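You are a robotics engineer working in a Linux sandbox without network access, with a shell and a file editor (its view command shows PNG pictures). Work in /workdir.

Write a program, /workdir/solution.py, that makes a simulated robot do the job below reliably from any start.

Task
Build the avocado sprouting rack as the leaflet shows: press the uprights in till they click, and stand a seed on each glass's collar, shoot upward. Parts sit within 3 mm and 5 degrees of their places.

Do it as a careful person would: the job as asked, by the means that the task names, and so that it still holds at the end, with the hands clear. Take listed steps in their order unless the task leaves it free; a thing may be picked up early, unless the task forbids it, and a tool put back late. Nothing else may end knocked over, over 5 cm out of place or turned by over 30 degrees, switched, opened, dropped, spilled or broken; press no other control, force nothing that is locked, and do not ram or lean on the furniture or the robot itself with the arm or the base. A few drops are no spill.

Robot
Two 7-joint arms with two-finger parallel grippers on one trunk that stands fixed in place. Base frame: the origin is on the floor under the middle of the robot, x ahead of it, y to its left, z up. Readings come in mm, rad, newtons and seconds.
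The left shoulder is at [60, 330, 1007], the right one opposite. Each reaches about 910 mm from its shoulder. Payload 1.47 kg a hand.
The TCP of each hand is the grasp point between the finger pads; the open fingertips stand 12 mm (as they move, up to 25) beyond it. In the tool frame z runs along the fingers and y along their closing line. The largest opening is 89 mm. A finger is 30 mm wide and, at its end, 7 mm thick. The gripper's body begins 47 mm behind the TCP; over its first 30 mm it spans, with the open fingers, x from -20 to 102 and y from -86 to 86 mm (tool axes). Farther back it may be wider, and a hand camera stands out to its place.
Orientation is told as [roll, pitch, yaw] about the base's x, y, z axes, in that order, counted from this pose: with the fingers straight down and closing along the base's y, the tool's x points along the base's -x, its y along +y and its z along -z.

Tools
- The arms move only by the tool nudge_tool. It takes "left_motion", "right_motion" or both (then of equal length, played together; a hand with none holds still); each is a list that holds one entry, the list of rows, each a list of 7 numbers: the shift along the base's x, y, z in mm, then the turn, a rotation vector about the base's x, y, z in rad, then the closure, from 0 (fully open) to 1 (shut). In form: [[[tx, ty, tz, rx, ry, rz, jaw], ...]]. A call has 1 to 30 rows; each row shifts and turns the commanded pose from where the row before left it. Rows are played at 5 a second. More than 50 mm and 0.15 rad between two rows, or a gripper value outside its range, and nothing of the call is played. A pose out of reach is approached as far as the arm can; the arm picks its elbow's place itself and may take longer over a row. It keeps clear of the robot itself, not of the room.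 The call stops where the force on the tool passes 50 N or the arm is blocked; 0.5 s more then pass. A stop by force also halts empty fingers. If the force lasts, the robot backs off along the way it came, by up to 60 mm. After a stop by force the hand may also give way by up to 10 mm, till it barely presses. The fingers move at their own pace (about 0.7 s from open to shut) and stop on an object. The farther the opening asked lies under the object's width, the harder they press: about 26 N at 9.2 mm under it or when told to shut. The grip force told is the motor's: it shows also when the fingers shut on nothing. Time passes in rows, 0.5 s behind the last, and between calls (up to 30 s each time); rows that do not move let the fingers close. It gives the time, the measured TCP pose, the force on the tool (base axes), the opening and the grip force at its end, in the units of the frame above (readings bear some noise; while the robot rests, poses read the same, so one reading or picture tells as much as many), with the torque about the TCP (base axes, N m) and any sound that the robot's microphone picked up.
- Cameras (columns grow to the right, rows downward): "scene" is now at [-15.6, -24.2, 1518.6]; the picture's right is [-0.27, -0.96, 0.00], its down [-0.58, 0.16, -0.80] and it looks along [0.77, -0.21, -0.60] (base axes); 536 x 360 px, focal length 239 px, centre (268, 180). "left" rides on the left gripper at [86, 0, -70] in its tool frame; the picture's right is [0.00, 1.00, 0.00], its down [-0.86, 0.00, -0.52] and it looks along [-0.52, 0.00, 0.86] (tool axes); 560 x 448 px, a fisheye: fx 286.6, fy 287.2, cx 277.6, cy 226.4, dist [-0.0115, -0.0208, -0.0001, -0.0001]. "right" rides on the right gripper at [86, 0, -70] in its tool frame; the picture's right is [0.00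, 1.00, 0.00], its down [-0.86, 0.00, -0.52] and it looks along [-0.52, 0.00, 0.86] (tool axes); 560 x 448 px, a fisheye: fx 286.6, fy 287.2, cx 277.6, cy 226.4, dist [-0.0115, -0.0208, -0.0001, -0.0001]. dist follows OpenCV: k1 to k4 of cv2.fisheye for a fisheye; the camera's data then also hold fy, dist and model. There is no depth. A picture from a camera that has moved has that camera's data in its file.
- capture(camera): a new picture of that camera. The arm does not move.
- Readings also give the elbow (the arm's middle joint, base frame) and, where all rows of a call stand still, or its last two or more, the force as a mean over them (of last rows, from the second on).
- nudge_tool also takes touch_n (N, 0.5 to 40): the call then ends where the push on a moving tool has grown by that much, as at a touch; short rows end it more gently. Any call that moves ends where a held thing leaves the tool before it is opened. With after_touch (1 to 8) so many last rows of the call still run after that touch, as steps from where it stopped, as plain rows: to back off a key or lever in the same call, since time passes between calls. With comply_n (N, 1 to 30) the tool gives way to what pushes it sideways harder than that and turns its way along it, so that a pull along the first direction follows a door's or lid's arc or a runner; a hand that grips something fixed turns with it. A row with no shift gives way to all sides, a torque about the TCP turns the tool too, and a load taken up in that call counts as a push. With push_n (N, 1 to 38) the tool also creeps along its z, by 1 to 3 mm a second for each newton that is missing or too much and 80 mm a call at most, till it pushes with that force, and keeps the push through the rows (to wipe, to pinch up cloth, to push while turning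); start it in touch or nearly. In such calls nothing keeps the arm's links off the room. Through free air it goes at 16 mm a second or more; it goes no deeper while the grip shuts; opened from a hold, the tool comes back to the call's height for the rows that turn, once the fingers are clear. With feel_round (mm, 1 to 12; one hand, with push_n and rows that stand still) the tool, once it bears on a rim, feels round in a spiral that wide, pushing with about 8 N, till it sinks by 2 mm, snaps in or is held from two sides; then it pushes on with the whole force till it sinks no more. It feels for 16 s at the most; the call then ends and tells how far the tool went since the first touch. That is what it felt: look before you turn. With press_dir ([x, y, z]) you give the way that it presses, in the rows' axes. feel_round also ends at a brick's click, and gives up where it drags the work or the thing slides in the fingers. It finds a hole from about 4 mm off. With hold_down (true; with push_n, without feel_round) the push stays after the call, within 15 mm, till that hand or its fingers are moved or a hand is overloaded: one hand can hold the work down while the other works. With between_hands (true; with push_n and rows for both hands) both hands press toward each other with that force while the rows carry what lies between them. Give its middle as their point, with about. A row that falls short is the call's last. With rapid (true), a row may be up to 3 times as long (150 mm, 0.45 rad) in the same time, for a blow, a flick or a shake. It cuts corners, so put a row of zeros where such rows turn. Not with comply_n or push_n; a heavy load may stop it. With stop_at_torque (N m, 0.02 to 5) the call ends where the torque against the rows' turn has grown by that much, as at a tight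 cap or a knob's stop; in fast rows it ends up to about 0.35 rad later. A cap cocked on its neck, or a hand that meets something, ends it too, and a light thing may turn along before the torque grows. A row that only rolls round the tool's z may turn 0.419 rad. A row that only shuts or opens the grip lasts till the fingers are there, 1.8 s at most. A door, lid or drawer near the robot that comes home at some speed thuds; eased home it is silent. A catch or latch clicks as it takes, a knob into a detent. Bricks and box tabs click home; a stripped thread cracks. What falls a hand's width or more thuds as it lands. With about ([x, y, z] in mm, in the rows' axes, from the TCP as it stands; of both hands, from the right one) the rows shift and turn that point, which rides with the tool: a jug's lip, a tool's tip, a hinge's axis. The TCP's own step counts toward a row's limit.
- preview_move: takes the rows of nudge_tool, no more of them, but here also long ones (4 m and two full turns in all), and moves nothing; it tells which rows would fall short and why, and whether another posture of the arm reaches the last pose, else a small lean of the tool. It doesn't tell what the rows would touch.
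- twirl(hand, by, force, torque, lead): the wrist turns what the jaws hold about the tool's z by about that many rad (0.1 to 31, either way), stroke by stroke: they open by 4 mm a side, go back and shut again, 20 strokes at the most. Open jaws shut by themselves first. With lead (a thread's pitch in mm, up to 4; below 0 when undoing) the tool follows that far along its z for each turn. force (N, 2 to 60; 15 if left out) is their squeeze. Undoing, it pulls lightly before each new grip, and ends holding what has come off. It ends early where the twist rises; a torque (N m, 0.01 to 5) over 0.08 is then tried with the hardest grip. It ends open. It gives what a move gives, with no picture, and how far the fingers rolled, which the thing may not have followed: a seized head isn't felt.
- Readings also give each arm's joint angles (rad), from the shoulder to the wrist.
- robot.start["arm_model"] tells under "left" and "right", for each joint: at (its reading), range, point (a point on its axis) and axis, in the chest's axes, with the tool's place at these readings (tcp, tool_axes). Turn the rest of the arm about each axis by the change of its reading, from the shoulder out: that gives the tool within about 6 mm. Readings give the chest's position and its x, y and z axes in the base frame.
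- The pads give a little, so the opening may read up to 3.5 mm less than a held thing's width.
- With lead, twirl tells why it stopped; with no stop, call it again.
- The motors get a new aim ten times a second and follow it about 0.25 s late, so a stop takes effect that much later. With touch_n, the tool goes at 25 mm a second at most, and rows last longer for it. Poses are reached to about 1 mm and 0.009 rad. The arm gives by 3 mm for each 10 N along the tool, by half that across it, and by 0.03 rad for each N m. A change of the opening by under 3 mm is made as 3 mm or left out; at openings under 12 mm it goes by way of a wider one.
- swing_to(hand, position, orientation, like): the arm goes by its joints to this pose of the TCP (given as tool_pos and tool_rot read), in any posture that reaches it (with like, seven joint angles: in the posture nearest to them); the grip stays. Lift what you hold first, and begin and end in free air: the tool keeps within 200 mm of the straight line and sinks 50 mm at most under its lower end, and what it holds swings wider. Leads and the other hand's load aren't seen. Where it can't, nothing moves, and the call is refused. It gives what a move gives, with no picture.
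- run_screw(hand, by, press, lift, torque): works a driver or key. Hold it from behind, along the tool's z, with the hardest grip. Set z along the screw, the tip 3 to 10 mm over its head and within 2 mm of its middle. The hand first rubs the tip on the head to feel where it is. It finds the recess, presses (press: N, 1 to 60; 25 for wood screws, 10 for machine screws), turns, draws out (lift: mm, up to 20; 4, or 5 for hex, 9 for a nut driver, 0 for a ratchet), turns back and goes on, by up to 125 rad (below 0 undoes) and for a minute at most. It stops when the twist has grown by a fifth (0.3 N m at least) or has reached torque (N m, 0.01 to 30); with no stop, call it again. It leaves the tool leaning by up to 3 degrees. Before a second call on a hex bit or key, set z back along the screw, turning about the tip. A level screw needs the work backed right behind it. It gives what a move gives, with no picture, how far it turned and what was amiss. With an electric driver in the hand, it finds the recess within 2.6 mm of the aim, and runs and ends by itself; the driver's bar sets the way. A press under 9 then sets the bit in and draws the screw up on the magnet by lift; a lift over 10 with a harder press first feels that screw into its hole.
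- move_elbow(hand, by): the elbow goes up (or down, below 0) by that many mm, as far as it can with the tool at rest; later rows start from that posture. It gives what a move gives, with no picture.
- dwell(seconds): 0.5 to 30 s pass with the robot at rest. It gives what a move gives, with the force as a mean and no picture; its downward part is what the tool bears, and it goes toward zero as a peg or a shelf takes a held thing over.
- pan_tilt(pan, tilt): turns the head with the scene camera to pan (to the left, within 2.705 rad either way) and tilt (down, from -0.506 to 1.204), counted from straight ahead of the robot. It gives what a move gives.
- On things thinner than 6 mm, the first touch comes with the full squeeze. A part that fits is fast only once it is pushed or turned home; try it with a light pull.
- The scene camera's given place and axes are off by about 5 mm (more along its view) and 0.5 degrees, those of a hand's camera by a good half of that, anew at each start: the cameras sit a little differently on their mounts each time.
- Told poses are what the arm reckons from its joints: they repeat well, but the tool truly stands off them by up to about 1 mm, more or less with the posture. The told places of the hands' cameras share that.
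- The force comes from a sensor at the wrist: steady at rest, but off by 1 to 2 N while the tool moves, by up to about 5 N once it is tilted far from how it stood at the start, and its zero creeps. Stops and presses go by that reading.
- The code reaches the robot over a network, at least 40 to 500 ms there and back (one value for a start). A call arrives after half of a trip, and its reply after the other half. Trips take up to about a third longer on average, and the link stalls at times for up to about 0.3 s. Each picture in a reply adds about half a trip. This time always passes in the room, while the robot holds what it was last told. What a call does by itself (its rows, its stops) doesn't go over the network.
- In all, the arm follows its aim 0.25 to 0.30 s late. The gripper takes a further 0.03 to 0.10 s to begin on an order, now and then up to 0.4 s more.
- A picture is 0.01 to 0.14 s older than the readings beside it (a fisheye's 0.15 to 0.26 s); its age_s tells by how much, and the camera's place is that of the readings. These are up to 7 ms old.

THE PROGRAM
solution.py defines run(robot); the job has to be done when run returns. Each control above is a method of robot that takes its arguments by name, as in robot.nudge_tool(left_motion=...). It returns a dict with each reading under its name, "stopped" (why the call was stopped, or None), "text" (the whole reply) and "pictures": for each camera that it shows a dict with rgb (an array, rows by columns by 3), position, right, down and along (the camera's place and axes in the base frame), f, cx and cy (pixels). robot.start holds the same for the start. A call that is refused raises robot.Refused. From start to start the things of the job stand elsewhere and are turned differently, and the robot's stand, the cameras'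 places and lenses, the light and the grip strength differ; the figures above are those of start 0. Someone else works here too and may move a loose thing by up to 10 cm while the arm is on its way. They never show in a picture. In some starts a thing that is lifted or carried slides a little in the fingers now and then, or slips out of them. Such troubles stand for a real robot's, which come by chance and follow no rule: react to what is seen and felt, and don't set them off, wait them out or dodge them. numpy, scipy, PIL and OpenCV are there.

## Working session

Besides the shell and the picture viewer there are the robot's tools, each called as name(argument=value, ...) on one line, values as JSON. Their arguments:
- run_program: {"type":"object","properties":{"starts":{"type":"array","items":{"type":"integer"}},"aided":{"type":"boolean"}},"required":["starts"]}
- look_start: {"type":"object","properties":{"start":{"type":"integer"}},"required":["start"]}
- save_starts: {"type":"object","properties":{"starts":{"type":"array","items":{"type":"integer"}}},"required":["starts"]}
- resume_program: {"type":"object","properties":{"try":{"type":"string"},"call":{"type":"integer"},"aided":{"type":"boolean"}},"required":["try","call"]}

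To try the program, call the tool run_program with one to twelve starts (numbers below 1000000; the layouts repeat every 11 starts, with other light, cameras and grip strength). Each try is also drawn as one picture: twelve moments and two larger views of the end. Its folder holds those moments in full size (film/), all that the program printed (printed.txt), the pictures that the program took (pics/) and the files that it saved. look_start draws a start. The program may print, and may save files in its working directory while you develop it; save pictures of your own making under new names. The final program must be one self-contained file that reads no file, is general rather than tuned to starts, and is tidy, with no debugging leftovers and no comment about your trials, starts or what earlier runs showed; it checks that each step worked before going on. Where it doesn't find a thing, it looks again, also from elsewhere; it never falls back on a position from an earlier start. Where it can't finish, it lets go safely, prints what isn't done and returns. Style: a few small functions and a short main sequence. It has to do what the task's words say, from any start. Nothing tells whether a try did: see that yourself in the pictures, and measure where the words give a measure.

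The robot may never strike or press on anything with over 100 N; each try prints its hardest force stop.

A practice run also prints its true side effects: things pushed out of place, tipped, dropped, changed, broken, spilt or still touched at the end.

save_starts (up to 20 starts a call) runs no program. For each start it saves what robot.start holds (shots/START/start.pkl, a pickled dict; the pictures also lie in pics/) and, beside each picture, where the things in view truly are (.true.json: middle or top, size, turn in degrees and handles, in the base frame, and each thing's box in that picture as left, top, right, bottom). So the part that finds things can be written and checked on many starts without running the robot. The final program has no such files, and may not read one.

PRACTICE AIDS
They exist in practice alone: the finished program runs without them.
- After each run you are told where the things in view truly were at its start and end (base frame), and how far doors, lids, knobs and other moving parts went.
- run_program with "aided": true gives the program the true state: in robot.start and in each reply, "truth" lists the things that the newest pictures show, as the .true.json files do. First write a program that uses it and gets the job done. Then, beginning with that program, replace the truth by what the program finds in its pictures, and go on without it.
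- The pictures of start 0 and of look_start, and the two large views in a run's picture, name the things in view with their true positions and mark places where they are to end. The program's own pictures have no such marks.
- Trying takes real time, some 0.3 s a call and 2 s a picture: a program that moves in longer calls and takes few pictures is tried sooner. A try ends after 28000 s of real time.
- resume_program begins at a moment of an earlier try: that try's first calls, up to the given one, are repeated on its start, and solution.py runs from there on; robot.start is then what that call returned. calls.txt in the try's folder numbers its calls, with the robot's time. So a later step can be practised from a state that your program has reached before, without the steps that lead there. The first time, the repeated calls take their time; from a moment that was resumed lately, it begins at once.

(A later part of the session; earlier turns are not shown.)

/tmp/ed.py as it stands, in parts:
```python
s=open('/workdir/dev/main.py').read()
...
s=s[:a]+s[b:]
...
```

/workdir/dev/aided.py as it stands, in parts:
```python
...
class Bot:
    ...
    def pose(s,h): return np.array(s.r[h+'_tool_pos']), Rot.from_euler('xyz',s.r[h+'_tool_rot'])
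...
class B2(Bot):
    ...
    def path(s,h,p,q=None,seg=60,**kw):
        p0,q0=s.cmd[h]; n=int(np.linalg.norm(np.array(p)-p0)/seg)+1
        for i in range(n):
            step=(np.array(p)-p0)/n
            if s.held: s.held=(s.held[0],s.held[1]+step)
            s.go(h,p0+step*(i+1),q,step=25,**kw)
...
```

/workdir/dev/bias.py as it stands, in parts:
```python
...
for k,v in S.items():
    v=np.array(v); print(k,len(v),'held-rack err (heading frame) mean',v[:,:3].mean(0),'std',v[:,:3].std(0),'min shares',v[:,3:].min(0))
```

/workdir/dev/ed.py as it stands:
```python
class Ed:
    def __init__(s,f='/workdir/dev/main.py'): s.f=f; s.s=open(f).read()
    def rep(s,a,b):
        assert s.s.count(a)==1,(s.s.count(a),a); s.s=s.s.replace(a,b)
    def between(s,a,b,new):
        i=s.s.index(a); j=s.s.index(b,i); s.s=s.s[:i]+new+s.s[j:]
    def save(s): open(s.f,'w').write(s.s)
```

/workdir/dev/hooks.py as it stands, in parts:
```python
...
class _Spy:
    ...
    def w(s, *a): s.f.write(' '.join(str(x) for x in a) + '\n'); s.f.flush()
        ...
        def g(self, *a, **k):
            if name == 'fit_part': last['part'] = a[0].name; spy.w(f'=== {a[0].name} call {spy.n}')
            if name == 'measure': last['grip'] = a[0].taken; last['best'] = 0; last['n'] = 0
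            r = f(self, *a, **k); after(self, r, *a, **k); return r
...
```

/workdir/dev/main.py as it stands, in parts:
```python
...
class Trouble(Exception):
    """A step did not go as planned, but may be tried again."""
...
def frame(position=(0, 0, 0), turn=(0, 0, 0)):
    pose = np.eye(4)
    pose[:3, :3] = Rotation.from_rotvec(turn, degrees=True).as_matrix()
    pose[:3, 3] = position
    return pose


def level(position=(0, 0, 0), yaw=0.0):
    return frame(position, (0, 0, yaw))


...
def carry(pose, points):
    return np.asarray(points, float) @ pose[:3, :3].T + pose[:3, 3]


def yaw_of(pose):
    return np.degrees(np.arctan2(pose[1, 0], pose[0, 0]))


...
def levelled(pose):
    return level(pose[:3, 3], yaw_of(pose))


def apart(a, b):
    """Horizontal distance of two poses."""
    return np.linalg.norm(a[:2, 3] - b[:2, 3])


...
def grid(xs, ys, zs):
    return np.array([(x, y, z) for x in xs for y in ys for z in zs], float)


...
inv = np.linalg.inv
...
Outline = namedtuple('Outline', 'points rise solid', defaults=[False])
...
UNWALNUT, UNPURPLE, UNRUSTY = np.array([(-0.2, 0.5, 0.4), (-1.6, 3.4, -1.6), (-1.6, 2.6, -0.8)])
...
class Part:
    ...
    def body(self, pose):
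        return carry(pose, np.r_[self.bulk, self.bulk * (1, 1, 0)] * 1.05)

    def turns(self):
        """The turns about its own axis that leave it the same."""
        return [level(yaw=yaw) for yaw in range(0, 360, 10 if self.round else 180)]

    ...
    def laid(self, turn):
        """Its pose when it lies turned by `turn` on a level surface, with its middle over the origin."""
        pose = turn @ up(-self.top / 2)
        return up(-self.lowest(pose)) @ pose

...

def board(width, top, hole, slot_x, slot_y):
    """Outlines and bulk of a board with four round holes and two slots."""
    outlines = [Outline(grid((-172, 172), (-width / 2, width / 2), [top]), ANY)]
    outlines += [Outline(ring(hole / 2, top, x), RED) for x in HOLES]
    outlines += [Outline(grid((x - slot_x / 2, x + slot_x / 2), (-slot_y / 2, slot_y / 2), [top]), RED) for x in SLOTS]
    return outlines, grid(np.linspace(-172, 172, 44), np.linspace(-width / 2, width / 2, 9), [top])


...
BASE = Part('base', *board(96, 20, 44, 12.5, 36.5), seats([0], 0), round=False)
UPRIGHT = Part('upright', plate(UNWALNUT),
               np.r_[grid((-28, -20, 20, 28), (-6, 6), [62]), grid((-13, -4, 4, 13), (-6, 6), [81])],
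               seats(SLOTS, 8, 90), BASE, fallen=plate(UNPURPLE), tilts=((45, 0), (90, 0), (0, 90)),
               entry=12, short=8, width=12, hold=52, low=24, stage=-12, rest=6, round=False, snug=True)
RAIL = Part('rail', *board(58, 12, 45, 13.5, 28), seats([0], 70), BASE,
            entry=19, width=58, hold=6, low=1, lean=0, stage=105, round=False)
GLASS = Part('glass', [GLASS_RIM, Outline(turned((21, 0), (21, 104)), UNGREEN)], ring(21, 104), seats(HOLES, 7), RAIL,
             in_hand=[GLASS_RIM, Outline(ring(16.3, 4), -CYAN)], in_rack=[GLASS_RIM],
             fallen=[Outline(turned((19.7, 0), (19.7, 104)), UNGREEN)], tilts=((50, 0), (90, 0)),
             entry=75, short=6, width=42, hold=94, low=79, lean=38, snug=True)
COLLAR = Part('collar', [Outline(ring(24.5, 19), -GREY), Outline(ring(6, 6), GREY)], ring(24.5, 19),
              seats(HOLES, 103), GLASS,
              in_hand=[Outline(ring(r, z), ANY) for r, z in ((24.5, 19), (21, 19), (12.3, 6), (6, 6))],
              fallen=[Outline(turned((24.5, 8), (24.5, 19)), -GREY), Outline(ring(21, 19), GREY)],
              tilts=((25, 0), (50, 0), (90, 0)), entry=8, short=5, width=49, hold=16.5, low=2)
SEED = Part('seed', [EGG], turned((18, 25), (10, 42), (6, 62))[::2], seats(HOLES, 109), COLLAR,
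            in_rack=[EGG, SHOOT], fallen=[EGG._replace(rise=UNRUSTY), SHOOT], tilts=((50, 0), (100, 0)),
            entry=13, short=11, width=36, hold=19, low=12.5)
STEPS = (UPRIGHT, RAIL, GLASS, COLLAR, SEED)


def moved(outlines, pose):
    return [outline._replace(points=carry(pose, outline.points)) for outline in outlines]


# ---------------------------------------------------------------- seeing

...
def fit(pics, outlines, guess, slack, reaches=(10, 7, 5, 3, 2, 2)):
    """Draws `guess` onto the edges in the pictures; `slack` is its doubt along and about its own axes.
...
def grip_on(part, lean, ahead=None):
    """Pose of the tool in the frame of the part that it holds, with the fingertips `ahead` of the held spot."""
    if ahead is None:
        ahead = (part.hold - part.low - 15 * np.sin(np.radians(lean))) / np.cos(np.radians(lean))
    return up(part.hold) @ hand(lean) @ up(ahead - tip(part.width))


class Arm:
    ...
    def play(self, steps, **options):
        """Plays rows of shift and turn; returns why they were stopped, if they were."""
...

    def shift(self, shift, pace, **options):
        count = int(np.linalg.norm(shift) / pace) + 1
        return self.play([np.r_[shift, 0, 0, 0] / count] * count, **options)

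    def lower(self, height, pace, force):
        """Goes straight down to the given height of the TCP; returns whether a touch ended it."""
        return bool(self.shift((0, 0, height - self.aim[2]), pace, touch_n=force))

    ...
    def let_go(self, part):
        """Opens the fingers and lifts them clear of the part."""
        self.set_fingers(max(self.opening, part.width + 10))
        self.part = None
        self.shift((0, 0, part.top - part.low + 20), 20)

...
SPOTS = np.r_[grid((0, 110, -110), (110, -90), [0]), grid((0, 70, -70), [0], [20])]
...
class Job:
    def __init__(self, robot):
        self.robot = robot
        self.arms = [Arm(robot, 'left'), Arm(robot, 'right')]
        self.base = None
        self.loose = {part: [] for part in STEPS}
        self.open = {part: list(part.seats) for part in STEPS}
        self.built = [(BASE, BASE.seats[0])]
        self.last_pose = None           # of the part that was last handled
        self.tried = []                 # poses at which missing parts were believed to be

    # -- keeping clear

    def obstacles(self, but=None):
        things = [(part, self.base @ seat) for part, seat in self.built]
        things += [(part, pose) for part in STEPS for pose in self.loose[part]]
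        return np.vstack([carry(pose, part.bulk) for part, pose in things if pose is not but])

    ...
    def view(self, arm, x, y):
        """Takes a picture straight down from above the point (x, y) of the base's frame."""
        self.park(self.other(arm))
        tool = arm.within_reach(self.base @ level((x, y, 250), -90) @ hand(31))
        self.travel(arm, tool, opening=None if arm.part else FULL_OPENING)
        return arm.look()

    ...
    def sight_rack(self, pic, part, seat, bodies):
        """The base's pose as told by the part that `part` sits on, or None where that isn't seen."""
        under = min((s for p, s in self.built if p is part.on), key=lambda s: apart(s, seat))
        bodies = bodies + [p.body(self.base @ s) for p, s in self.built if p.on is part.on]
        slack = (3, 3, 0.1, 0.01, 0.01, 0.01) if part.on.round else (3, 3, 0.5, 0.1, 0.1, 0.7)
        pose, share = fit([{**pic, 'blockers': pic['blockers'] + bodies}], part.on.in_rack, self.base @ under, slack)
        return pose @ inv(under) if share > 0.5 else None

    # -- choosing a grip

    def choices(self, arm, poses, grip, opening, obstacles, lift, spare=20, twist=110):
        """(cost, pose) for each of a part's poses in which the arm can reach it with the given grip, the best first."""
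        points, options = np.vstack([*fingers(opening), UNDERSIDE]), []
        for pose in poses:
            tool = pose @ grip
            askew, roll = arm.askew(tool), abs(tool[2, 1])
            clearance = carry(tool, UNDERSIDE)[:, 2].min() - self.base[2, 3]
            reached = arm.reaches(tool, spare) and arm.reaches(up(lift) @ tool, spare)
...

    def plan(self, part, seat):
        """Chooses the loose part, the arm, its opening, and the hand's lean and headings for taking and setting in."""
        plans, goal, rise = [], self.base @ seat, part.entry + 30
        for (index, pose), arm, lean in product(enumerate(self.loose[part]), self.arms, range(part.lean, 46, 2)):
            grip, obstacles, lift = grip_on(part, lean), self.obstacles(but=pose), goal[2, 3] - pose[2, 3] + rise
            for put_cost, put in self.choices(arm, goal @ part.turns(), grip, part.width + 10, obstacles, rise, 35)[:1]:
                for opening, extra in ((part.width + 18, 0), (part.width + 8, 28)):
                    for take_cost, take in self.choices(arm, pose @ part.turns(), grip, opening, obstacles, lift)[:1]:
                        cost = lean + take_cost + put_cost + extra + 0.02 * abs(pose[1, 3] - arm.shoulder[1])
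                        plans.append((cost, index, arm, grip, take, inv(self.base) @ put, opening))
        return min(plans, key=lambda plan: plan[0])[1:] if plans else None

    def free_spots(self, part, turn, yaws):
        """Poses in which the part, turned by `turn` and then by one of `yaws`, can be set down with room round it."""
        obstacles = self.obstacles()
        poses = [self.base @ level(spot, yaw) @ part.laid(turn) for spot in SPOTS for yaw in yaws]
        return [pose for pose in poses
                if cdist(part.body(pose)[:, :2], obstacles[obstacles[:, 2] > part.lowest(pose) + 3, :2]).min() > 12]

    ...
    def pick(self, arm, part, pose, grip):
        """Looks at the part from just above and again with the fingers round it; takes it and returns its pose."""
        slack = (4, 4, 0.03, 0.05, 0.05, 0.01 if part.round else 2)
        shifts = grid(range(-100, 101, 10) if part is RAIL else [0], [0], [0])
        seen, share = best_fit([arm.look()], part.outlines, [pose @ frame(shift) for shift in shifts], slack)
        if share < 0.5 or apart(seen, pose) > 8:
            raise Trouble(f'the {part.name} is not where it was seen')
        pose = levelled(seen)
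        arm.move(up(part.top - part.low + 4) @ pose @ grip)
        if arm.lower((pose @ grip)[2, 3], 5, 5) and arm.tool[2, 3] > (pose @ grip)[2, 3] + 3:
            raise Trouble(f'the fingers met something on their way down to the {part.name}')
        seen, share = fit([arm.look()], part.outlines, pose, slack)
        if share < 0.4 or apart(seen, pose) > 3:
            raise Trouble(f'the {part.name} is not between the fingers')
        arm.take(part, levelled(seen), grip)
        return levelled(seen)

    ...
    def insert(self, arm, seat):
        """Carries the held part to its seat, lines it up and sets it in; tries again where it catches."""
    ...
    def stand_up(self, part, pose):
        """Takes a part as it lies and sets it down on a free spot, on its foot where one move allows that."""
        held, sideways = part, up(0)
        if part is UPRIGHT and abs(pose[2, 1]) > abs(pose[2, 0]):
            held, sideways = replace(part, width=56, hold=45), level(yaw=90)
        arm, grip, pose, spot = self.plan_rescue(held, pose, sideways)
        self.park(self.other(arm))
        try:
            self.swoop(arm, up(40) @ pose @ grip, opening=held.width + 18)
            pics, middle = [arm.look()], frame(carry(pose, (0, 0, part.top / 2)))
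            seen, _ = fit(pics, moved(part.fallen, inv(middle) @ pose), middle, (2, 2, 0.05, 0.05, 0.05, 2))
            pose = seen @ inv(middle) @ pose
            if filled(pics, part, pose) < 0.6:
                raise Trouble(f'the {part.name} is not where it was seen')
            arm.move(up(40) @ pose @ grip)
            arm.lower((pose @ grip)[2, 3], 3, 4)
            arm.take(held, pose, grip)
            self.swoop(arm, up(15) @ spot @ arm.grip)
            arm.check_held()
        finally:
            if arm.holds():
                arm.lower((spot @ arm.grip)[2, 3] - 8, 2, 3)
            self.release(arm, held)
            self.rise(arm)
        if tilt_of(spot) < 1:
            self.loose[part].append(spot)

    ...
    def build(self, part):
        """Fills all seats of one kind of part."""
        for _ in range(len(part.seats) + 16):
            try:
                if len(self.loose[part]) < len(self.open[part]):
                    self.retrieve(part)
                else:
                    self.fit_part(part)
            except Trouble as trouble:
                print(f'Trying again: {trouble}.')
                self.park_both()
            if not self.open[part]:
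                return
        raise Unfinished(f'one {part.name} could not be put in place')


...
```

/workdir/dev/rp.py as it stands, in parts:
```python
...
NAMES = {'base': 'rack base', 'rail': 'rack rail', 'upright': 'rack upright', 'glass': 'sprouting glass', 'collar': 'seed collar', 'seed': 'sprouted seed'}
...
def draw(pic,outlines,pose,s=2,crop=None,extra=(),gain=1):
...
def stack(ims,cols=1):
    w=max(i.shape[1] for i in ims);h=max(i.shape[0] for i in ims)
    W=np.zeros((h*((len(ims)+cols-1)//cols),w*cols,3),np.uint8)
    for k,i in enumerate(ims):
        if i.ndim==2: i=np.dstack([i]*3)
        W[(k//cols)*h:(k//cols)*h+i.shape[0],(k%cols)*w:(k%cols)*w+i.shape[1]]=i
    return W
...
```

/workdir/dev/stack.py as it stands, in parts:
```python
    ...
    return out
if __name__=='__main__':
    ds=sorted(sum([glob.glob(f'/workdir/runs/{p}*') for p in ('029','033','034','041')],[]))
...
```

```bash
cd /workdir; cat > /tmp/e.py <<'E'
import sys; sys.path.insert(0,'/workdir/dev')
from ed import Ed
e=Ed()
e.rep("np.linspace(-172, 172, 44)","np.linspace(-172, 172, 39)")
e.rep("""STEPS = (UPRIGHT, RAIL, GLASS, COLLAR, SEED)


def moved(outlines, pose):
    return [outline._replace(points=carry(pose, outline.points)) for outline in outlines]
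""","""STEPS = (UPRIGHT, RAIL, GLASS, COLLAR, SEED)
# What still shows of the base and the uprights once the rail is on: the base's edge and the two head tabs.
TAB = Outline(grid((-13, 13), (-6, 6), (74, 81)), UNWALNUT)
LANDMARKS = [BASE.outlines[0], *(moved([TAB], seat)[0] for seat in UPRIGHT.seats)]
""")
e.rep("""def board(width,""","""def moved(outlines, pose):
    return [outline._replace(points=carry(pose, outline.points)) for outline in outlines]


def board(width,""")
e.rep("""    def shift(self, shift, pace, **options):
        count = int(np.linalg.norm(shift) / pace) + 1
        return self.play([np.r_[shift, 0, 0, 0] / count] * count, **options)
""","""    def shift(self, shift, pace, rests=0, **options):
        count = int(np.linalg.norm(shift) / pace) + 1
        return self.play([np.r_[shift, 0, 0, 0] / count] * count + [np.zeros(6)] * rests, **options)
""")
e.rep("height - self.aim[2]), pace, touch_n=force))","height - self.aim[2]), pace, 2, touch_n=force))")
e.rep("self.shift((0, 0, part.top - part.low + 20), 20)","self.shift((0, 0, part.top - part.low + 20), 20, 2)")
e.rep("""        self.tried = []                 # poses at which missing parts were believed to be
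""","""        self.tried = []                 # poses at which missing parts were believed to be
        self.cramped = []               # poses of parts that left the fingers no room
""")
e.rep("""            grip, obstacles, lift = grip_on(part, lean), self.obstacles(but=pose), goal[2, 3] - pose[2, 3] + rise
""","""            grip, obstacles, lift = grip_on(part, lean), self.obstacles(but=pose), goal[2, 3] - pose[2, 3] + rise
            takes = [take for take in pose @ part.turns() if not self.barred(take)]
""")
e.rep("self.choices(arm, pose @ part.turns(), grip, opening, obstacles, lift)[:1]","self.choices(arm, takes, grip, opening, obstacles, lift)[:1]")
e.rep("""    def plan(self, part, seat):""","""    def barred(self, pose):
        \"\"\"Whether the fingers have already found no room along this closing line.\"\"\"
        return any(apart(pose, old) < 8 and abs(pose[:3, 1] @ old[:3, 1]) > 0.9 for old in self.cramped)

    def plan(self, part, seat):""")
e.rep("""        obstacles = self.obstacles()
        poses = [self.base @ level(spot, yaw) @ part.laid(turn) for spot in SPOTS for yaw in yaws]
""","""        obstacles, spots = self.obstacles(), SPOTS[np.abs(SPOTS[:, 0]) + part.radius < BASE.radius]
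        poses = [self.base @ level(spot, yaw) @ part.laid(turn) for spot in spots for yaw in yaws]
""")
e.rep("""        slack = (4, 4, 0.03, 0.05, 0.05, 0.01 if part.round else 2)
        shifts""","""        slack = (4, 4, 1 if part is RAIL else 0.03, 0.05, 0.05, 0.01 if part.round else 2)
        shifts""")
e.rep("""            raise Trouble(f'the fingers met something""","""            self.cramped.append(pose)
            raise Trouble(f'the fingers met something""")
e.rep("""            held, sideways = replace(part, width=56, hold=45), level(yaw=90)
""","""            held, sideways = replace(part, width=56, hold=45), level(yaw=90)
        if part is RAIL:    # by the web between its middle holes, which needs no room beside it
            held, sideways = replace(part, width=36), level(yaw=90)
        self.cramped.clear()
""")
e.rep("""    # -- choosing a grip
""","""    def gauge(self, part):
        \"\"\"Notes from above how the parts of one kind sit, so that the next ones make up for most of their offset.\"\"\"
        pic = self.view(self.arms[1], 0, 38)
        covers = [kind.body(self.base @ seat) for kind, seat in self.built if kind.on not in (None, BASE)]
        rack, sure = fit([{**pic, 'blockers': pic['blockers'] + covers}], LANDMARKS, self.base, (5, 5, 3, 0.3, 0.3, 1))
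        for index, (kind, seat) in enumerate(self.built):
            if kind is part:
                seen, share = fit([pic], part.in_rack, rack @ seat, (2, 2, 0.1, 0.01, 0.01, 0.01))
                offset = (inv(rack @ seat) @ seen)[:3, 3] * (1, 1, 0)
                if min(sure, share) > 0.5 and np.linalg.norm(offset) < 3:
                    self.built[index] = (part, seat @ frame(0.7 * offset))

    # -- choosing a grip
""")
e.rep("""        \"\"\"Fills all seats of one kind of part.\"\"\"
""","""        \"\"\"Fills all seats of one kind of part.\"\"\"
        if part.on is not BASE:
            with suppress(Trouble):
                self.gauge(part.on)
""")
e.save()
E
python3 /tmp/e.py
cat > dev/t_gauge.py <<'E'

_gauge = Job.gauge
def _g(j, part):
    spy = j.robot; pics = [j.view(a, 0, 38) for a in j.arms]
    _pk.dump(dict(part=part.name, pics=[{**p, 'rgb': p['rgb'].astype(np.uint8)} for p in pics], truth=spy.truth, base=j.base, built=[(p.name, s) for p, s in j.built]), open(f'gauge_{part.name}.pkl', 'wb'))
    _gauge(j, part)
    spy.w('GAUGE', part.name, [np.round(s[:2, 3], 2) for p, s in j.built if p is part])
Job.gauge = _g
E
cat dev/main.py dev/hooks.py dev/t_gauge.py > solution.py; python3 -c "import solution"
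```

```text
(no output)
```

run_program(starts=[54,55,56,57,58,59], aided=true)

```text
start 54: the program ran to its end; ended at 585 s after 281 calls; force stops 0; side effects: none; picture: runs/045_start54/film.png
truly, at the start (base frame, mm): rack base middle [704.0, -57.0, 764.0], turned -87.0 degrees; sprouting glass middle [687.0, 183.0, 806.0], turned -87.0 degrees; sprouting glass middle [683.0, 262.0, 806.0], turned -87.0 degrees; sprouting glass middle [767.0, 186.0, 806.0], turned -87.0 degrees; sprouting glass middle [763.0, 266.0, 806.0], turned -87.0 degrees; rack rail middle [594.0, -62.0, 760.0], turned -87.0 degrees; seed collar middle [605.0, -297.0, 763.0], turned -87.0 degrees; sprouted seed middle [761.0, -289.0, 785.0], turned -87.0 degrees; seed collar middle [609.0, -382.0, 763.0], turned -87.0 degrees; sprouted seed middle [764.0, -359.0, 785.0], turned -37.0 degrees; seed collar middle [687.0, -293.0, 763.0], turned -87.0 degrees; sprouted seed middle [829.0, -286.0, 785.0], turned 13.0 degrees; seed collar middle [691.0, -378.0, 763.0], turned -87.0 degrees; sprouted seed middle [832.0, -356.0, 785.0], turned 63.0 degrees; rack upright middle [586.0, 250.0, 800.0], turned -87.0 degrees; rack upright middle [589.0, 186.0, 800.0], turned -87.0 degrees
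truly, at the end (base frame, mm): rack base middle [704.0, -57.0, 764.0], turned -87.0 degrees; sprouting glass middle [698.0, 47.0, 813.0], turned -124.0 degrees; sprouting glass middle [709.0, -161.0, 813.0], turned -114.0 degrees; sprouting glass middle [702.0, -23.0, 813.0], turned -104.0 degrees; sprouting glass middle [706.0, -93.0, 813.0], turned -114.0 degrees; rack rail middle [704.0, -57.0, 830.0], turned -87.0 degrees; seed collar middle [698.0, 48.0, 867.0], turned -54.0 degrees; sprouted seed middle [705.0, -92.0, 895.0], turned -52.0 degrees; seed collar middle [705.0, -93.0, 867.0], turned -25.0 degrees; sprouted seed middle [702.0, -23.0, 894.0], turned -24.0 degrees; seed collar middle [709.0, -162.0, 867.0], turned -74.0 degrees; sprouted seed middle [709.0, -162.0, 894.0], turned 26.0 degrees; seed collar middle [702.0, -24.0, 867.0], turned -34.0 degrees; sprouted seed middle [699.0, 47.0, 894.0], turned 66.0 degrees; rack upright middle [696.0, 93.0, 803.0], turned -87.0 degrees; rack upright middle [711.0, -207.0, 803.0], turned -87.0 degrees
[279] The rack is built.

start 55: the program ran to its end; ended at 676 s after 298 calls; force stops 0; side effects: none; picture: runs/045_start55/film.png
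truly, at the start (base frame, mm): rack base middle [702.0, -65.0, 764.0], turned -90.0 degrees; sprouting glass middle [695.0, 175.0, 806.0], turned -90.0 degrees; sprouting glass middle [695.0, 255.0, 806.0], turned -90.0 degrees; sprouting glass middle [775.0, 176.0, 806.0], turned -90.0 degrees; sprouting glass middle [775.0, 256.0, 806.0], turned -90.0 degrees; rack rail middle [592.0, -65.0, 760.0], turned -90.0 degrees; seed collar middle [594.0, -300.0, 763.0], turned -90.0 degrees; sprouted seed middle [750.0, -299.0, 785.0], turned -90.0 degrees; seed collar middle [594.0, -385.0, 763.0], turned -90.0 degrees; sprouted seed middle [750.0, -369.0, 785.0], turned -40.0 degrees; seed collar middle [676.0, -300.0, 763.0], turned -90.0 degrees; sprouted seed middle [818.0, -299.0, 785.0], turned 10.0 degrees; seed collar middle [676.0, -385.0, 763.0], turned -90.0 degrees; sprouted seed middle [818.0, -369.0, 785.0], turned 60.0 degrees; rack upright middle [598.0, 247.0, 800.0], turned -90.0 degrees; rack upright middle [598.0, 183.0, 800.0], turned -90.0 degrees
truly, at the end (base frame, mm): rack base middle [702.0, -65.0, 764.0], turned -90.0 degrees; sprouting glass middle [703.0, 40.0, 813.0], turned -129.0 degrees; sprouting glass middle [704.0, -170.0, 813.0], turned -119.0 degrees; sprouting glass middle [703.0, -30.0, 813.0], turned -109.0 degrees; sprouting glass middle [704.0, -99.0, 813.0], turned -119.0 degrees; rack rail middle [702.0, -64.0, 830.0], turned -90.0 degrees; seed collar middle [704.0, -99.0, 867.0], turned -49.0 degrees; sprouted seed middle [702.0, -100.0, 894.0], turned -29.0 degrees; seed collar middle [702.0, 41.0, 867.0], turned -50.0 degrees; sprouted seed middle [701.0, -30.0, 894.0], turned 1.0 degrees; seed collar middle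 [703.0, -169.0, 867.0], turned -149.0 degrees; sprouted seed middle [701.0, 40.0, 894.0], turned 61.0 degrees; seed collar middle [703.0, -29.0, 867.0], turned -39.0 degrees; sprouted seed middle [702.0, -168.0, 894.0], turned 70.0 degrees; rack upright middle [701.0, 85.0, 803.0], turned -90.0 degrees; rack upright middle [703.0, -215.0, 803.0], turned -90.0 degrees
[171] Trying again: the collar is not where it was seen.
[296] The rack is built.

start 56: the program ran to its end; ended at 687 s after 301 calls; force stops 0; side effects: none; picture: runs/045_start56/film.png
truly, at the start (base frame, mm): rack base middle [705.0, -77.0, 764.0], turned -87.0 degrees; sprouting glass middle [687.0, 163.0, 806.0], turned -87.0 degrees; sprouting glass middle [683.0, 242.0, 806.0], turned -87.0 degrees; sprouting glass middle [767.0, 167.0, 806.0], turned -87.0 degrees; sprouting glass middle [763.0, 247.0, 806.0], turned -87.0 degrees; rack rail middle [595.0, -83.0, 760.0], turned -87.0 degrees; seed collar middle [608.0, -317.0, 763.0], turned -87.0 degrees; sprouted seed middle [763.0, -309.0, 785.0], turned -87.0 degrees; seed collar middle [612.0, -402.0, 763.0], turned -87.0 degrees; sprouted seed middle [767.0, -379.0, 785.0], turned -37.0 degrees; seed collar middle [690.0, -313.0, 763.0], turned -87.0 degrees; sprouted seed middle [831.0, -305.0, 785.0], turned 13.0 degrees; seed collar middle [694.0, -398.0, 763.0], turned -87.0 degrees; sprouted seed middle [835.0, -375.0, 785.0], turned 63.0 degrees; rack upright middle [586.0, 229.0, 800.0], turned -87.0 degrees; rack upright middle [590.0, 165.0, 800.0], turned -87.0 degrees
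truly, at the end (base frame, mm): rack base middle [704.0, -77.0, 764.0], turned -87.0 degrees; sprouting glass middle [699.0, 28.0, 813.0], turned -124.0 degrees; sprouting glass middle [711.0, -182.0, 813.0], turned -123.0 degrees; sprouting glass middle [703.0, -41.0, 813.0], turned -114.0 degrees; sprouting glass middle [707.0, -112.0, 813.0], turned -117.0 degrees; rack rail middle [705.0, -77.0, 830.0], turned -87.0 degrees; seed collar middle [700.0, 27.0, 867.0], turned -63.0 degrees; sprouted seed middle [702.0, -42.0, 894.0], turned -31.0 degrees; seed collar middle [703.0, -42.0, 867.0], turned -24.0 degrees; sprouted seed middle [699.0, 26.0, 894.0], turned -13.0 degrees; seed collar middle [711.0, -181.0, 867.0], turned -164.0 degrees; sprouted seed middle [706.0, -112.0, 894.0], turned 27.0 degrees; seed collar middle [707.0, -112.0, 867.0], turned -33.0 degrees; sprouted seed middle [711.0, -181.0, 894.0], turned 77.0 degrees; rack upright middle [696.0, 73.0, 803.0], turned -87.0 degrees; rack upright middle [713.0, -227.0, 803.0], turned -87.0 degrees
[109] Trying again: the left arm was stopped in row 5 (left hand): the held thing left the tool; the commanded pose is now the measured one.
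[299] The rack is built.

start 57: the program ran to its end; ended at 850 s after 370 calls; force stops 0; side effects: none; picture: runs/045_start57/film.png
truly, at the start (base frame, mm): rack base middle [695.0, -7.0, 764.0], turned -90.0 degrees; sprouting glass middle [691.0, 233.0, 806.0], turned -90.0 degrees; sprouting glass middle [691.0, 313.0, 806.0], turned -90.0 degrees; sprouting glass middle [771.0, 233.0, 806.0], turned -90.0 degrees; sprouting glass middle [771.0, 313.0, 806.0], turned -90.0 degrees; rack rail middle [585.0, -6.0, 760.0], turned -90.0 degrees; seed collar middle [585.0, -241.0, 763.0], turned -90.0 degrees; sprouted seed middle [741.0, -242.0, 785.0], turned -90.0 degrees; seed collar middle [584.0, -326.0, 763.0], turned -90.0 degrees; sprouted seed middle [741.0, -312.0, 785.0], turned -40.0 degrees; seed collar middle [667.0, -242.0, 763.0], turned -90.0 degrees; sprouted seed middle [809.0, -242.0, 785.0], turned 10.0 degrees; seed collar middle [666.0, -327.0, 763.0], turned -90.0 degrees; sprouted seed middle [809.0, -312.0, 785.0], turned 60.0 degrees; rack upright middle [594.0, 306.0, 800.0], turned -90.0 degrees; rack upright middle [594.0, 242.0, 800.0], turned -90.0 degrees
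truly, at the end (base frame, mm): rack base middle [695.0, -7.0, 764.0], turned -90.0 degrees; sprouting glass middle [696.0, 29.0, 813.0], turned -110.0 degrees; sprouting glass middle [696.0, -41.0, 813.0], turned -120.0 degrees; sprouting glass middle [696.0, 98.0, 813.0], turned -130.0 degrees; sprouting glass middle [695.0, -111.0, 813.0], turned -120.0 degrees; rack rail middle [695.0, -6.0, 830.0], turned -90.0 degrees; seed collar middle [696.0, -42.0, 867.0], turned -50.0 degrees; sprouted seed middle [695.0, -41.0, 894.0], turned -108.0 degrees; seed collar middle [697.0, 28.0, 867.0], turned -39.0 degrees; sprouted seed middle [695.0, 28.0, 894.0], turned 32.0 degrees; seed collar middle [695.0, -112.0, 867.0], turned -80.0 degrees; sprouted seed middle [695.0, -111.0, 894.0], turned 0.0 degrees; seed collar middle [695.0, 98.0, 867.0], turned -60.0 degrees; sprouted seed middle [696.0, 99.0, 894.0], turned 120.0 degrees; rack upright middle [695.0, -157.0, 803.0], turned -90.0 degrees; rack upright middle [696.0, 143.0, 803.0], turned -90.0 degrees
[249] Trying again: the right arm was stopped in row 5 (right hand): the held thing left the tool; the commanded pose is now the measured one.
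[368] The rack is built.

start 58: the program ran to its end; ended at 595 s after 286 calls; force stops 0; side effects: none; picture: runs/045_start58/film.png
truly, at the start (base frame, mm): rack base middle [703.0, -35.0, 764.0], turned -88.0 degrees; sprouting glass middle [688.0, 204.0, 806.0], turned -88.0 degrees; sprouting glass middle [684.0, 284.0, 806.0], turned -88.0 degrees; sprouting glass middle [768.0, 208.0, 806.0], turned -88.0 degrees; sprouting glass middle [764.0, 288.0, 806.0], turned -88.0 degrees; rack rail middle [593.0, -40.0, 760.0], turned -88.0 degrees; seed collar middle [603.0, -275.0, 763.0], turned -88.0 degrees; sprouted seed middle [759.0, -268.0, 785.0], turned -88.0 degrees; seed collar middle [607.0, -360.0, 763.0], turned -88.0 degrees; sprouted seed middle [762.0, -338.0, 785.0], turned -38.0 degrees; seed collar middle [685.0, -271.0, 763.0], turned -88.0 degrees; sprouted seed middle [827.0, -265.0, 785.0], turned 12.0 degrees; seed collar middle [689.0, -356.0, 763.0], turned -88.0 degrees; sprouted seed middle [830.0, -335.0, 785.0], turned 62.0 degrees; rack upright middle [588.0, 272.0, 800.0], turned -88.0 degrees; rack upright middle [590.0, 208.0, 800.0], turned -88.0 degrees
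truly, at the end (base frame, mm): rack base middle [703.0, -35.0, 764.0], turned -88.0 degrees; sprouting glass middle [699.0, 68.0, 813.0], turned -126.0 degrees; sprouting glass middle [704.0, -72.0, 813.0], turned -126.0 degrees; sprouting glass middle [701.0, -1.0, 813.0], turned -106.0 degrees; sprouting glass middle [708.0, -141.0, 813.0], turned -126.0 degrees; rack rail middle [703.0, -36.0, 830.0], turned -88.0 degrees; seed collar middle [704.0, -72.0, 867.0], turned -45.0 degrees; sprouted seed middle [704.0, -71.0, 894.0], turned -116.0 degrees; seed collar middle [702.0, -1.0, 867.0], turned -35.0 degrees; sprouted seed middle [701.0, -1.0, 894.0], turned -15.0 degrees; seed collar middle [708.0, -140.0, 867.0], turned -155.0 degrees; sprouted seed middle [707.0, -139.0, 894.0], turned 25.0 degrees; seed collar middle [698.0, 69.0, 867.0], turned -55.0 degrees; sprouted seed middle [698.0, 69.0, 894.0], turned 85.0 degrees; rack upright middle [697.0, 114.0, 803.0], turned -88.0 degrees; rack upright middle [709.0, -185.0, 803.0], turned -88.0 degrees
[284] The rack is built.

start 59: the program ran to its end; ended at 787 s after 361 calls; force stops 0; side effects: none; picture: runs/045_start59/film.png
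truly, at the start (base frame, mm): rack base middle [698.0, -78.0, 764.0], turned -90.0 degrees; sprouting glass middle [692.0, 162.0, 806.0], turned -90.0 degrees; sprouting glass middle [691.0, 242.0, 806.0], turned -90.0 degrees; sprouting glass middle [772.0, 162.0, 806.0], turned -90.0 degrees; sprouting glass middle [771.0, 242.0, 806.0], turned -90.0 degrees; rack rail middle [588.0, -79.0, 760.0], turned -90.0 degrees; seed collar middle [590.0, -314.0, 763.0], turned -90.0 degrees; sprouted seed middle [746.0, -313.0, 785.0], turned -90.0 degrees; seed collar middle [590.0, -399.0, 763.0], turned -90.0 degrees; sprouted seed middle [746.0, -383.0, 785.0], turned -40.0 degrees; seed collar middle [672.0, -313.0, 763.0], turned -90.0 degrees; sprouted seed middle [814.0, -312.0, 785.0], turned 10.0 degrees; seed collar middle [672.0, -398.0, 763.0], turned -90.0 degrees; sprouted seed middle [814.0, -382.0, 785.0], turned 60.0 degrees; rack upright middle [594.0, 233.0, 800.0], turned -90.0 degrees; rack upright middle [595.0, 169.0, 800.0], turned -90.0 degrees
truly, at the end (base frame, mm): rack base middle [698.0, -78.0, 764.0], turned -90.0 degrees; sprouting glass middle [697.0, 27.0, 813.0], turned -130.0 degrees; sprouting glass middle [699.0, -182.0, 813.0], turned -119.0 degrees; sprouting glass middle [698.0, -43.0, 813.0], turned -109.0 degrees; sprouting glass middle [699.0, -113.0, 813.0], turned -119.0 degrees; rack rail middle [698.0, -77.0, 830.0], turned -90.0 degrees; seed collar middle [697.0, 27.0, 867.0], turned -60.0 degrees; sprouted seed middle [697.0, -114.0, 894.0], turned 26.0 degrees; seed collar middle [698.0, -44.0, 867.0], turned -29.0 degrees; sprouted seed middle [697.0, -43.0, 894.0], turned -30.0 degrees; seed collar middle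 [699.0, -183.0, 867.0], turned -49.0 degrees; sprouted seed middle [697.0, 26.0, 894.0], turned 10.0 degrees; seed collar middle [698.0, -113.0, 867.0], turned -39.0 degrees; sprouted seed middle [698.0, -182.0, 894.0], turned 60.0 degrees; rack upright middle [697.0, 72.0, 803.0], turned -90.0 degrees; rack upright middle [698.0, -228.0, 803.0], turned -90.0 degrees
[266] Trying again: the right arm was stopped in row 6 (right hand): the held thing left the tool; the commanded pose is now the measured one.
[314] Trying again: the seed is not where it was seen.
[359] The rack is built.
```

```bash
cd /workdir; python3 dev/offs4.py 045; python3 dev/offs2.py 045 2>/dev/null| grep -E "==|arm|off  |miss|seen|release|z/touch|held"; cat > dev/g.py <<'E'
from rp import *
np.set_printoptions(precision=2)
P={p.name:p for p in (BASE,*STEPS)}
def load(f):
    d=pickle.load(open(f,'rb')); d['pics']=[{**p,'rgb':p['rgb'].astype(np.float32)} for p in d['pics']]; d['built']=[(P[n],s) for n,s in d['built']]; d['part']=P[d['part']]; return d
def gauge(d,pic,L=LANDMARKS,slack=(5,5,3,0.3,0.3,1)):
    covers=[k.body(d['base']@s) for k,s in d['built'] if k.on not in (None,BASE)]
    p2={**pic,'blockers':pic['blockers']+covers}
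    rack,sure=fit([p2],L,d['base'],slack); out=[]
    for seat in d['part'].seats:
        seen,share=fit([pic],d['part'].in_rack,rack@seat,(2,2,0.1,0.01,0.01,0.01)); out.append([*(inv(rack@seat)@seen)[:2,3],share])
    return p2,rack,sure,np.array(out)
def truth(d,rack):
    b=[t for t in d['truth'] if t['name']=='rack base'][0]; B=level((*b['centre'][:2],754),yaw_of(rack))
    T=[np.r_[t['centre'],1] for t in d['truth'] if t['name']==NAMES[d['part'].name] and t['centre'][2]>810]
    return np.array([min(((inv(B@s)@t)[:2] for t in T),key=np.linalg.norm) for s in d['part'].seats])
def report(runs,verbose=False,**kw):
  for name in ('rail','glass','collar'):
    E=[];S=[]
    for f in sorted(sum([glob.glob(f'/workdir/runs/{r}*/gauge_{name}.pkl') for r in runs],[])):
        d=load(f); g=[gauge(d,p,**kw) for p in d['pics']]; t=truth(d,g[1][1])
        E+=list(np.c_[t,g[0][3][:,:2],g[1][3][:,:2]]); S+=[[x[2],x[3][:,2].min()] for x in g]
        if verbose: print(f.split('/')[-2],name,'true',t.mean(0),'L',g[0][3].mean(0),'R',g[1][3].mean(0),'sure',round(g[0][2],2),round(g[1][2],2),'tilt',[Rotation.from_matrix((inv(levelled(x[1]))@x[1])[:3,:3]).as_rotvec(degrees=True)[:2] for x in g])
    E=np.array(E); t,l,r=E[:,:2],E[:,2:4],E[:,4:]
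    print(name,'true',t.mean(0),t.std(0),'| L-true',(l-t).mean(0),(l-t).std(0),'| R-true',(r-t).mean(0),(r-t).std(0),'| L-R',(l-r).mean(0),(l-r).std(0),'min shares',np.min(S,0))
if __name__=='__main__':
    report(sys.argv[1:],True)
    ims=[]
    for name in ('rail','collar'):
        d=load(glob.glob(f'/workdir/runs/{sys.argv[1]}*/gauge_{name}.pkl')[0]); p2,rack,_,_=gauge(d,d['pics'][1])
        ims.append(draw(p2,LANDMARKS,rack,4,(90,150,470,300)))
    save(stack(ims))
E
python3 dev/g.py 045
```

```text
045_start54   rail [0. 0.] g-r [-0.25 -0.5 ] c-g [-0.25 -0.25] s-c [0.25 0.25] | s-b [-0.25 -0.5 ] max 1.0
045_start55   rail [0. 1.] g-r [ 1.5  -0.75] c-g [-0.5   0.75] s-c [-1.5 -0.5] | s-b [-0.5  0.5] max 2.2
045_start56   rail [1. 0.] g-r [0.   0.25] c-g [ 0.25 -0.25] s-c [-0.75 -0.25] | s-b [ 0.5  -0.25] max 2.1
045_start57   rail [0. 1.] g-r [ 0.75 -0.25] c-g [ 0.   -0.75] s-c [-0.5   0.75] | s-b [0.25 0.75] max 1.3
045_start58   rail [ 0. -1.] g-r [ 0.  -0.5] c-g [0.  0.5] s-c [-0.5  0.5] | s-b [-0.5 -0.5] max 1.1
045_start59   rail [0. 1.] g-r [ 0.25 -0.75] c-g [-0.25 -0.5 ] s-c [-0.75  0.  ] | s-b [-0.75 -0.25] max 1.5
g-r mean [ 0.38 -0.42] between [0.59 0.34] within [0.52 0.6 ]
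c-g mean [-0.12 -0.08] between [0.24 0.53] within [0.63 0.71]
s-c mean [-0.62  0.12] between [0.52 0.43] within [0.72 0.82]
r-b mean [0.17 0.33] sd [0.37 0.75] between [0.37 0.75] within [0. 0.] >2.5: 0 >3: 0 of 24
g-b mean [ 0.54 -0.08] sd [0.75 0.9 ] between [0.6  0.73] within [0.52 0.6 ] >2.5: 0 >3: 0 of 24
c-b mean [ 0.42 -0.17] sd [0.82 0.83] between [0.62 0.64] within [0.61 0.62] >2.5: 0 >3: 0 of 24
s-b mean [-0.21 -0.04] sd [0.62 0.9 ] between [0.44 0.49] within [0.5  0.88] >2.5: 0 >3: 0 of 24
== glass 24
 arm L 24
   off     mean [ 0.51 -0.38] sd [0.78 0.55] corr with off [1. 1.]
   miss    mean [ 0.37 -0.24] sd [0.45 0.45] corr with off [0.58 0.35]
   held    mean [-0.06  0.41] sd [0.5  0.43] corr with off [0.1  0.32]
   seen    mean [ 0.16 -0.04] sd [0.63 0.69] corr with off [0.6  0.35]
   release mean [-0.17  0.04] sd [0.37 0.54] corr with off [0.38 0.14]
   z/touch mean [-0.75  0.55] sd [0.36 0.43] corr with off [-0.29  0.01]
== collar 24
 arm R 24
   off     mean [-0.21 -0.08] sd [0.5  0.81] corr with off [1. 1.]
   miss    mean [0.28 0.12] sd [0.41 0.34] corr with off [0.27 0.18]
   held    mean [-0.05 -0.17] sd [0.43 0.5 ] corr with off [-0.17  0.1 ]
   seen    mean [0.6 0.2] sd [0.82 0.79] corr with off [-0.06 -0.1 ]
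   release mean [-0.04 -0.04] sd [0.2 0.2] corr with off [0.33 0.24]
   z/touch mean [-1.12  1.5 ] sd [0.47 0.46] corr with off [-0.47 -0.54]
== seed 24
 arm R 23
   off     mean [-0.52  0.13] sd [0.77 0.85] corr with off [1. 1.]
   miss    mean [0.22 0.17] sd [0.3  0.36] corr with off [0.03 0.14]
   held    mean [ 0.31 -0.07] sd [0.5  0.65] corr with off [-0.5   0.04]
   seen    mean [-0.16  0.32] sd [0.36 0.51] corr with off [0.34 0.37]
   release mean [-0.04  0.22] sd [0.2  0.59] corr with off [0.13 0.55]
   z/touch mean [-0.76  2.  ] sd [0.37 0.58] corr with off [ 0.04 -0.05]
== rail 6
 arm R 6
   off     mean [0.17 0.67] sd [0.37 0.47] corr with off [1. 1.]
   miss    mean [0.18 0.3 ] sd [0.37 0.32] corr with off [ 0.86 -0.22]
   held    mean [ 0.17 -0.38] sd [0.67 0.74] corr with off [-0.51  0.92]
   seen    mean [0.01 0.39] sd [0.49 0.44] corr with off [0.86 0.16]
   release mean [-0.17  0.  ] sd [0.37 0.  ] corr with off [0.2 nan]
   z/touch mean [-0.58  0.82] sd [0.31 0.38] corr with off [ 0.12 -0.25]
045_start54 rail true [ 1.   -0.05] L [ 0.71 -0.08  0.66] R [ 0.62 -0.    0.77] sure 0.77 0.83 tilt [array([-0.08,  0.04]), array([-0.01,  0.06])]
045_start55 rail true [ 1.   -0.01] L [0.11 0.7  0.8 ] R [0.23 0.34 0.72] sure 0.82 0.81 tilt [array([ 0.  , -0.02]), array([-0.07, -0.01])]
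045_start56 rail true [0. 0.] L [-0.4  -0.1   0.75] R [-0.07 -0.14  0.74] sure 0.82 0.81 tilt [array([-0.04, -0.06]), array([-0.01, -0.21])]
045_start57 rail true [1. 0.] L [0.36 0.54 0.75] R [0.39 0.56 0.81] sure 0.81 0.81 tilt [array([-0.22,  0.21]), array([-0.15, -0.06])]
045_start58 rail true [-0.04 -1.  ] L [ 0.57 -0.36  0.74] R [ 0.08 -0.7   0.77] sure 0.81 0.8 tilt [array([-0.11,  0.09]), array([-0.03,  0.21])]
045_start59 rail true [ 1. -0.] L [ 0.4  -0.36  0.74] R [ 0.64 -0.19  0.74] sure 0.82 0.8 tilt [array([-0.01,  0.09]), array([0.17, 0.07])]
rail true [ 0.66 -0.18] [0.48 0.37] | L-true [-0.37  0.23] [0.48 0.41] | R-true [-0.34  0.15] [0.3  0.27] | L-R [-0.02  0.08] [0.27 0.2 ] min shares [0.77 0.66]
045_start54 glass true [-0.54 -0.72] L [ 0.91 -0.31  0.91] R [ 0.19 -0.25  0.93] sure 0.85 0.89 tilt [array([-0.07, -0.04]), array([-0.04, -0.14])]
045_start55 glass true [ 0.24 -1.5 ] L [-0.24 -0.5   0.92] R [ 0.44 -1.02  0.91] sure 0.89 0.88 tilt [array([-0.02, -0.13]), array([ 0.02, -0.19])]
045_start56 glass true [ 0.2  -1.01] L [-0.02 -0.92  0.91] R [ 0.26 -0.96  0.91] sure 0.89 0.88 tilt [array([ 0.05, -0.23]), array([ 0.14, -0.16])]
045_start57 glass true [ 0.5  -0.75] L [ 0.97 -0.49  0.95] R [ 0.61 -0.47  0.93] sure 0.88 0.91 tilt [array([-0.28,  0.1 ]), array([-0.17, -0.06])]
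045_start58 glass true [-1.5   0.06] L [-0.36  0.34  0.9 ] R [-0.32 -0.2   0.92] sure 0.89 0.91 tilt [array([-0.19,  0.05]), array([-0.01, -0.11])]
045_start59 glass true [ 0.25 -0.  ] L [ 0.47 -0.53  0.91] R [ 0.61 -0.64  0.89] sure 0.87 0.88 tilt [array([ 0.1 , -0.11]), array([0.07, 0.03])]
glass true [-0.14 -0.65] [0.87 0.69] | L-true [0.43 0.25] [0.82 0.53] | R-true [0.44 0.07] [0.6  0.51] | L-R [-0.01  0.19] [0.49 0.26] min shares [0.85 0.76]
045_start54 collar true [-0.77 -0.46] L [ 0.27 -0.05  0.82] R [-0.56  0.53  0.97] sure 0.9 0.93 tilt [array([-0.02, -0.02]), array([0.04, 0.06])]
045_start55 collar true [ 0.99 -1.01] L [-0.09 -0.1   0.97] R [ 0.73 -0.71  0.85] sure 0.95 0.92 tilt [array([0.06, 0.11]), array([ 0.01, -0.15])]
045_start56 collar true [-0.04 -0.75] L [-0.51 -0.53  0.95] R [-0.68 -0.77  0.93] sure 0.95 0.94 tilt [array([ 0.01, -0.2 ]), array([ 0.03, -0.1 ])]
045_start57 collar true [ 0.  -0.5] L [ 0.8  -0.06  0.88] R [ 0.12 -0.37  0.96] sure 0.93 0.93 tilt [array([-0.04, -0.05]), array([-0.05, -0.12])]
045_start58 collar true [-1.    0.04] L [0.12 0.96 0.88] R [-0.65 -0.07  0.96] sure 0.92 0.95 tilt [array([-0.01,  0.01]), array([-0.01,  0.09])]
045_start59 collar true [-0.25  0.  ] L [-0.22 -0.09  0.9 ] R [ 0.23 -0.23  0.86] sure 0.92 0.93 tilt [array([ 0.07, -0.1 ]), array([ 0.01, -0.01])]
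collar true [-0.18 -0.45] [0.83 0.6 ] | L-true [0.24 0.47] [1.01 0.46] | R-true [0.05 0.18] [0.72 0.49] | L-R [0.19 0.29] [0.69 0.5 ] min shares [0.9  0.78]
```

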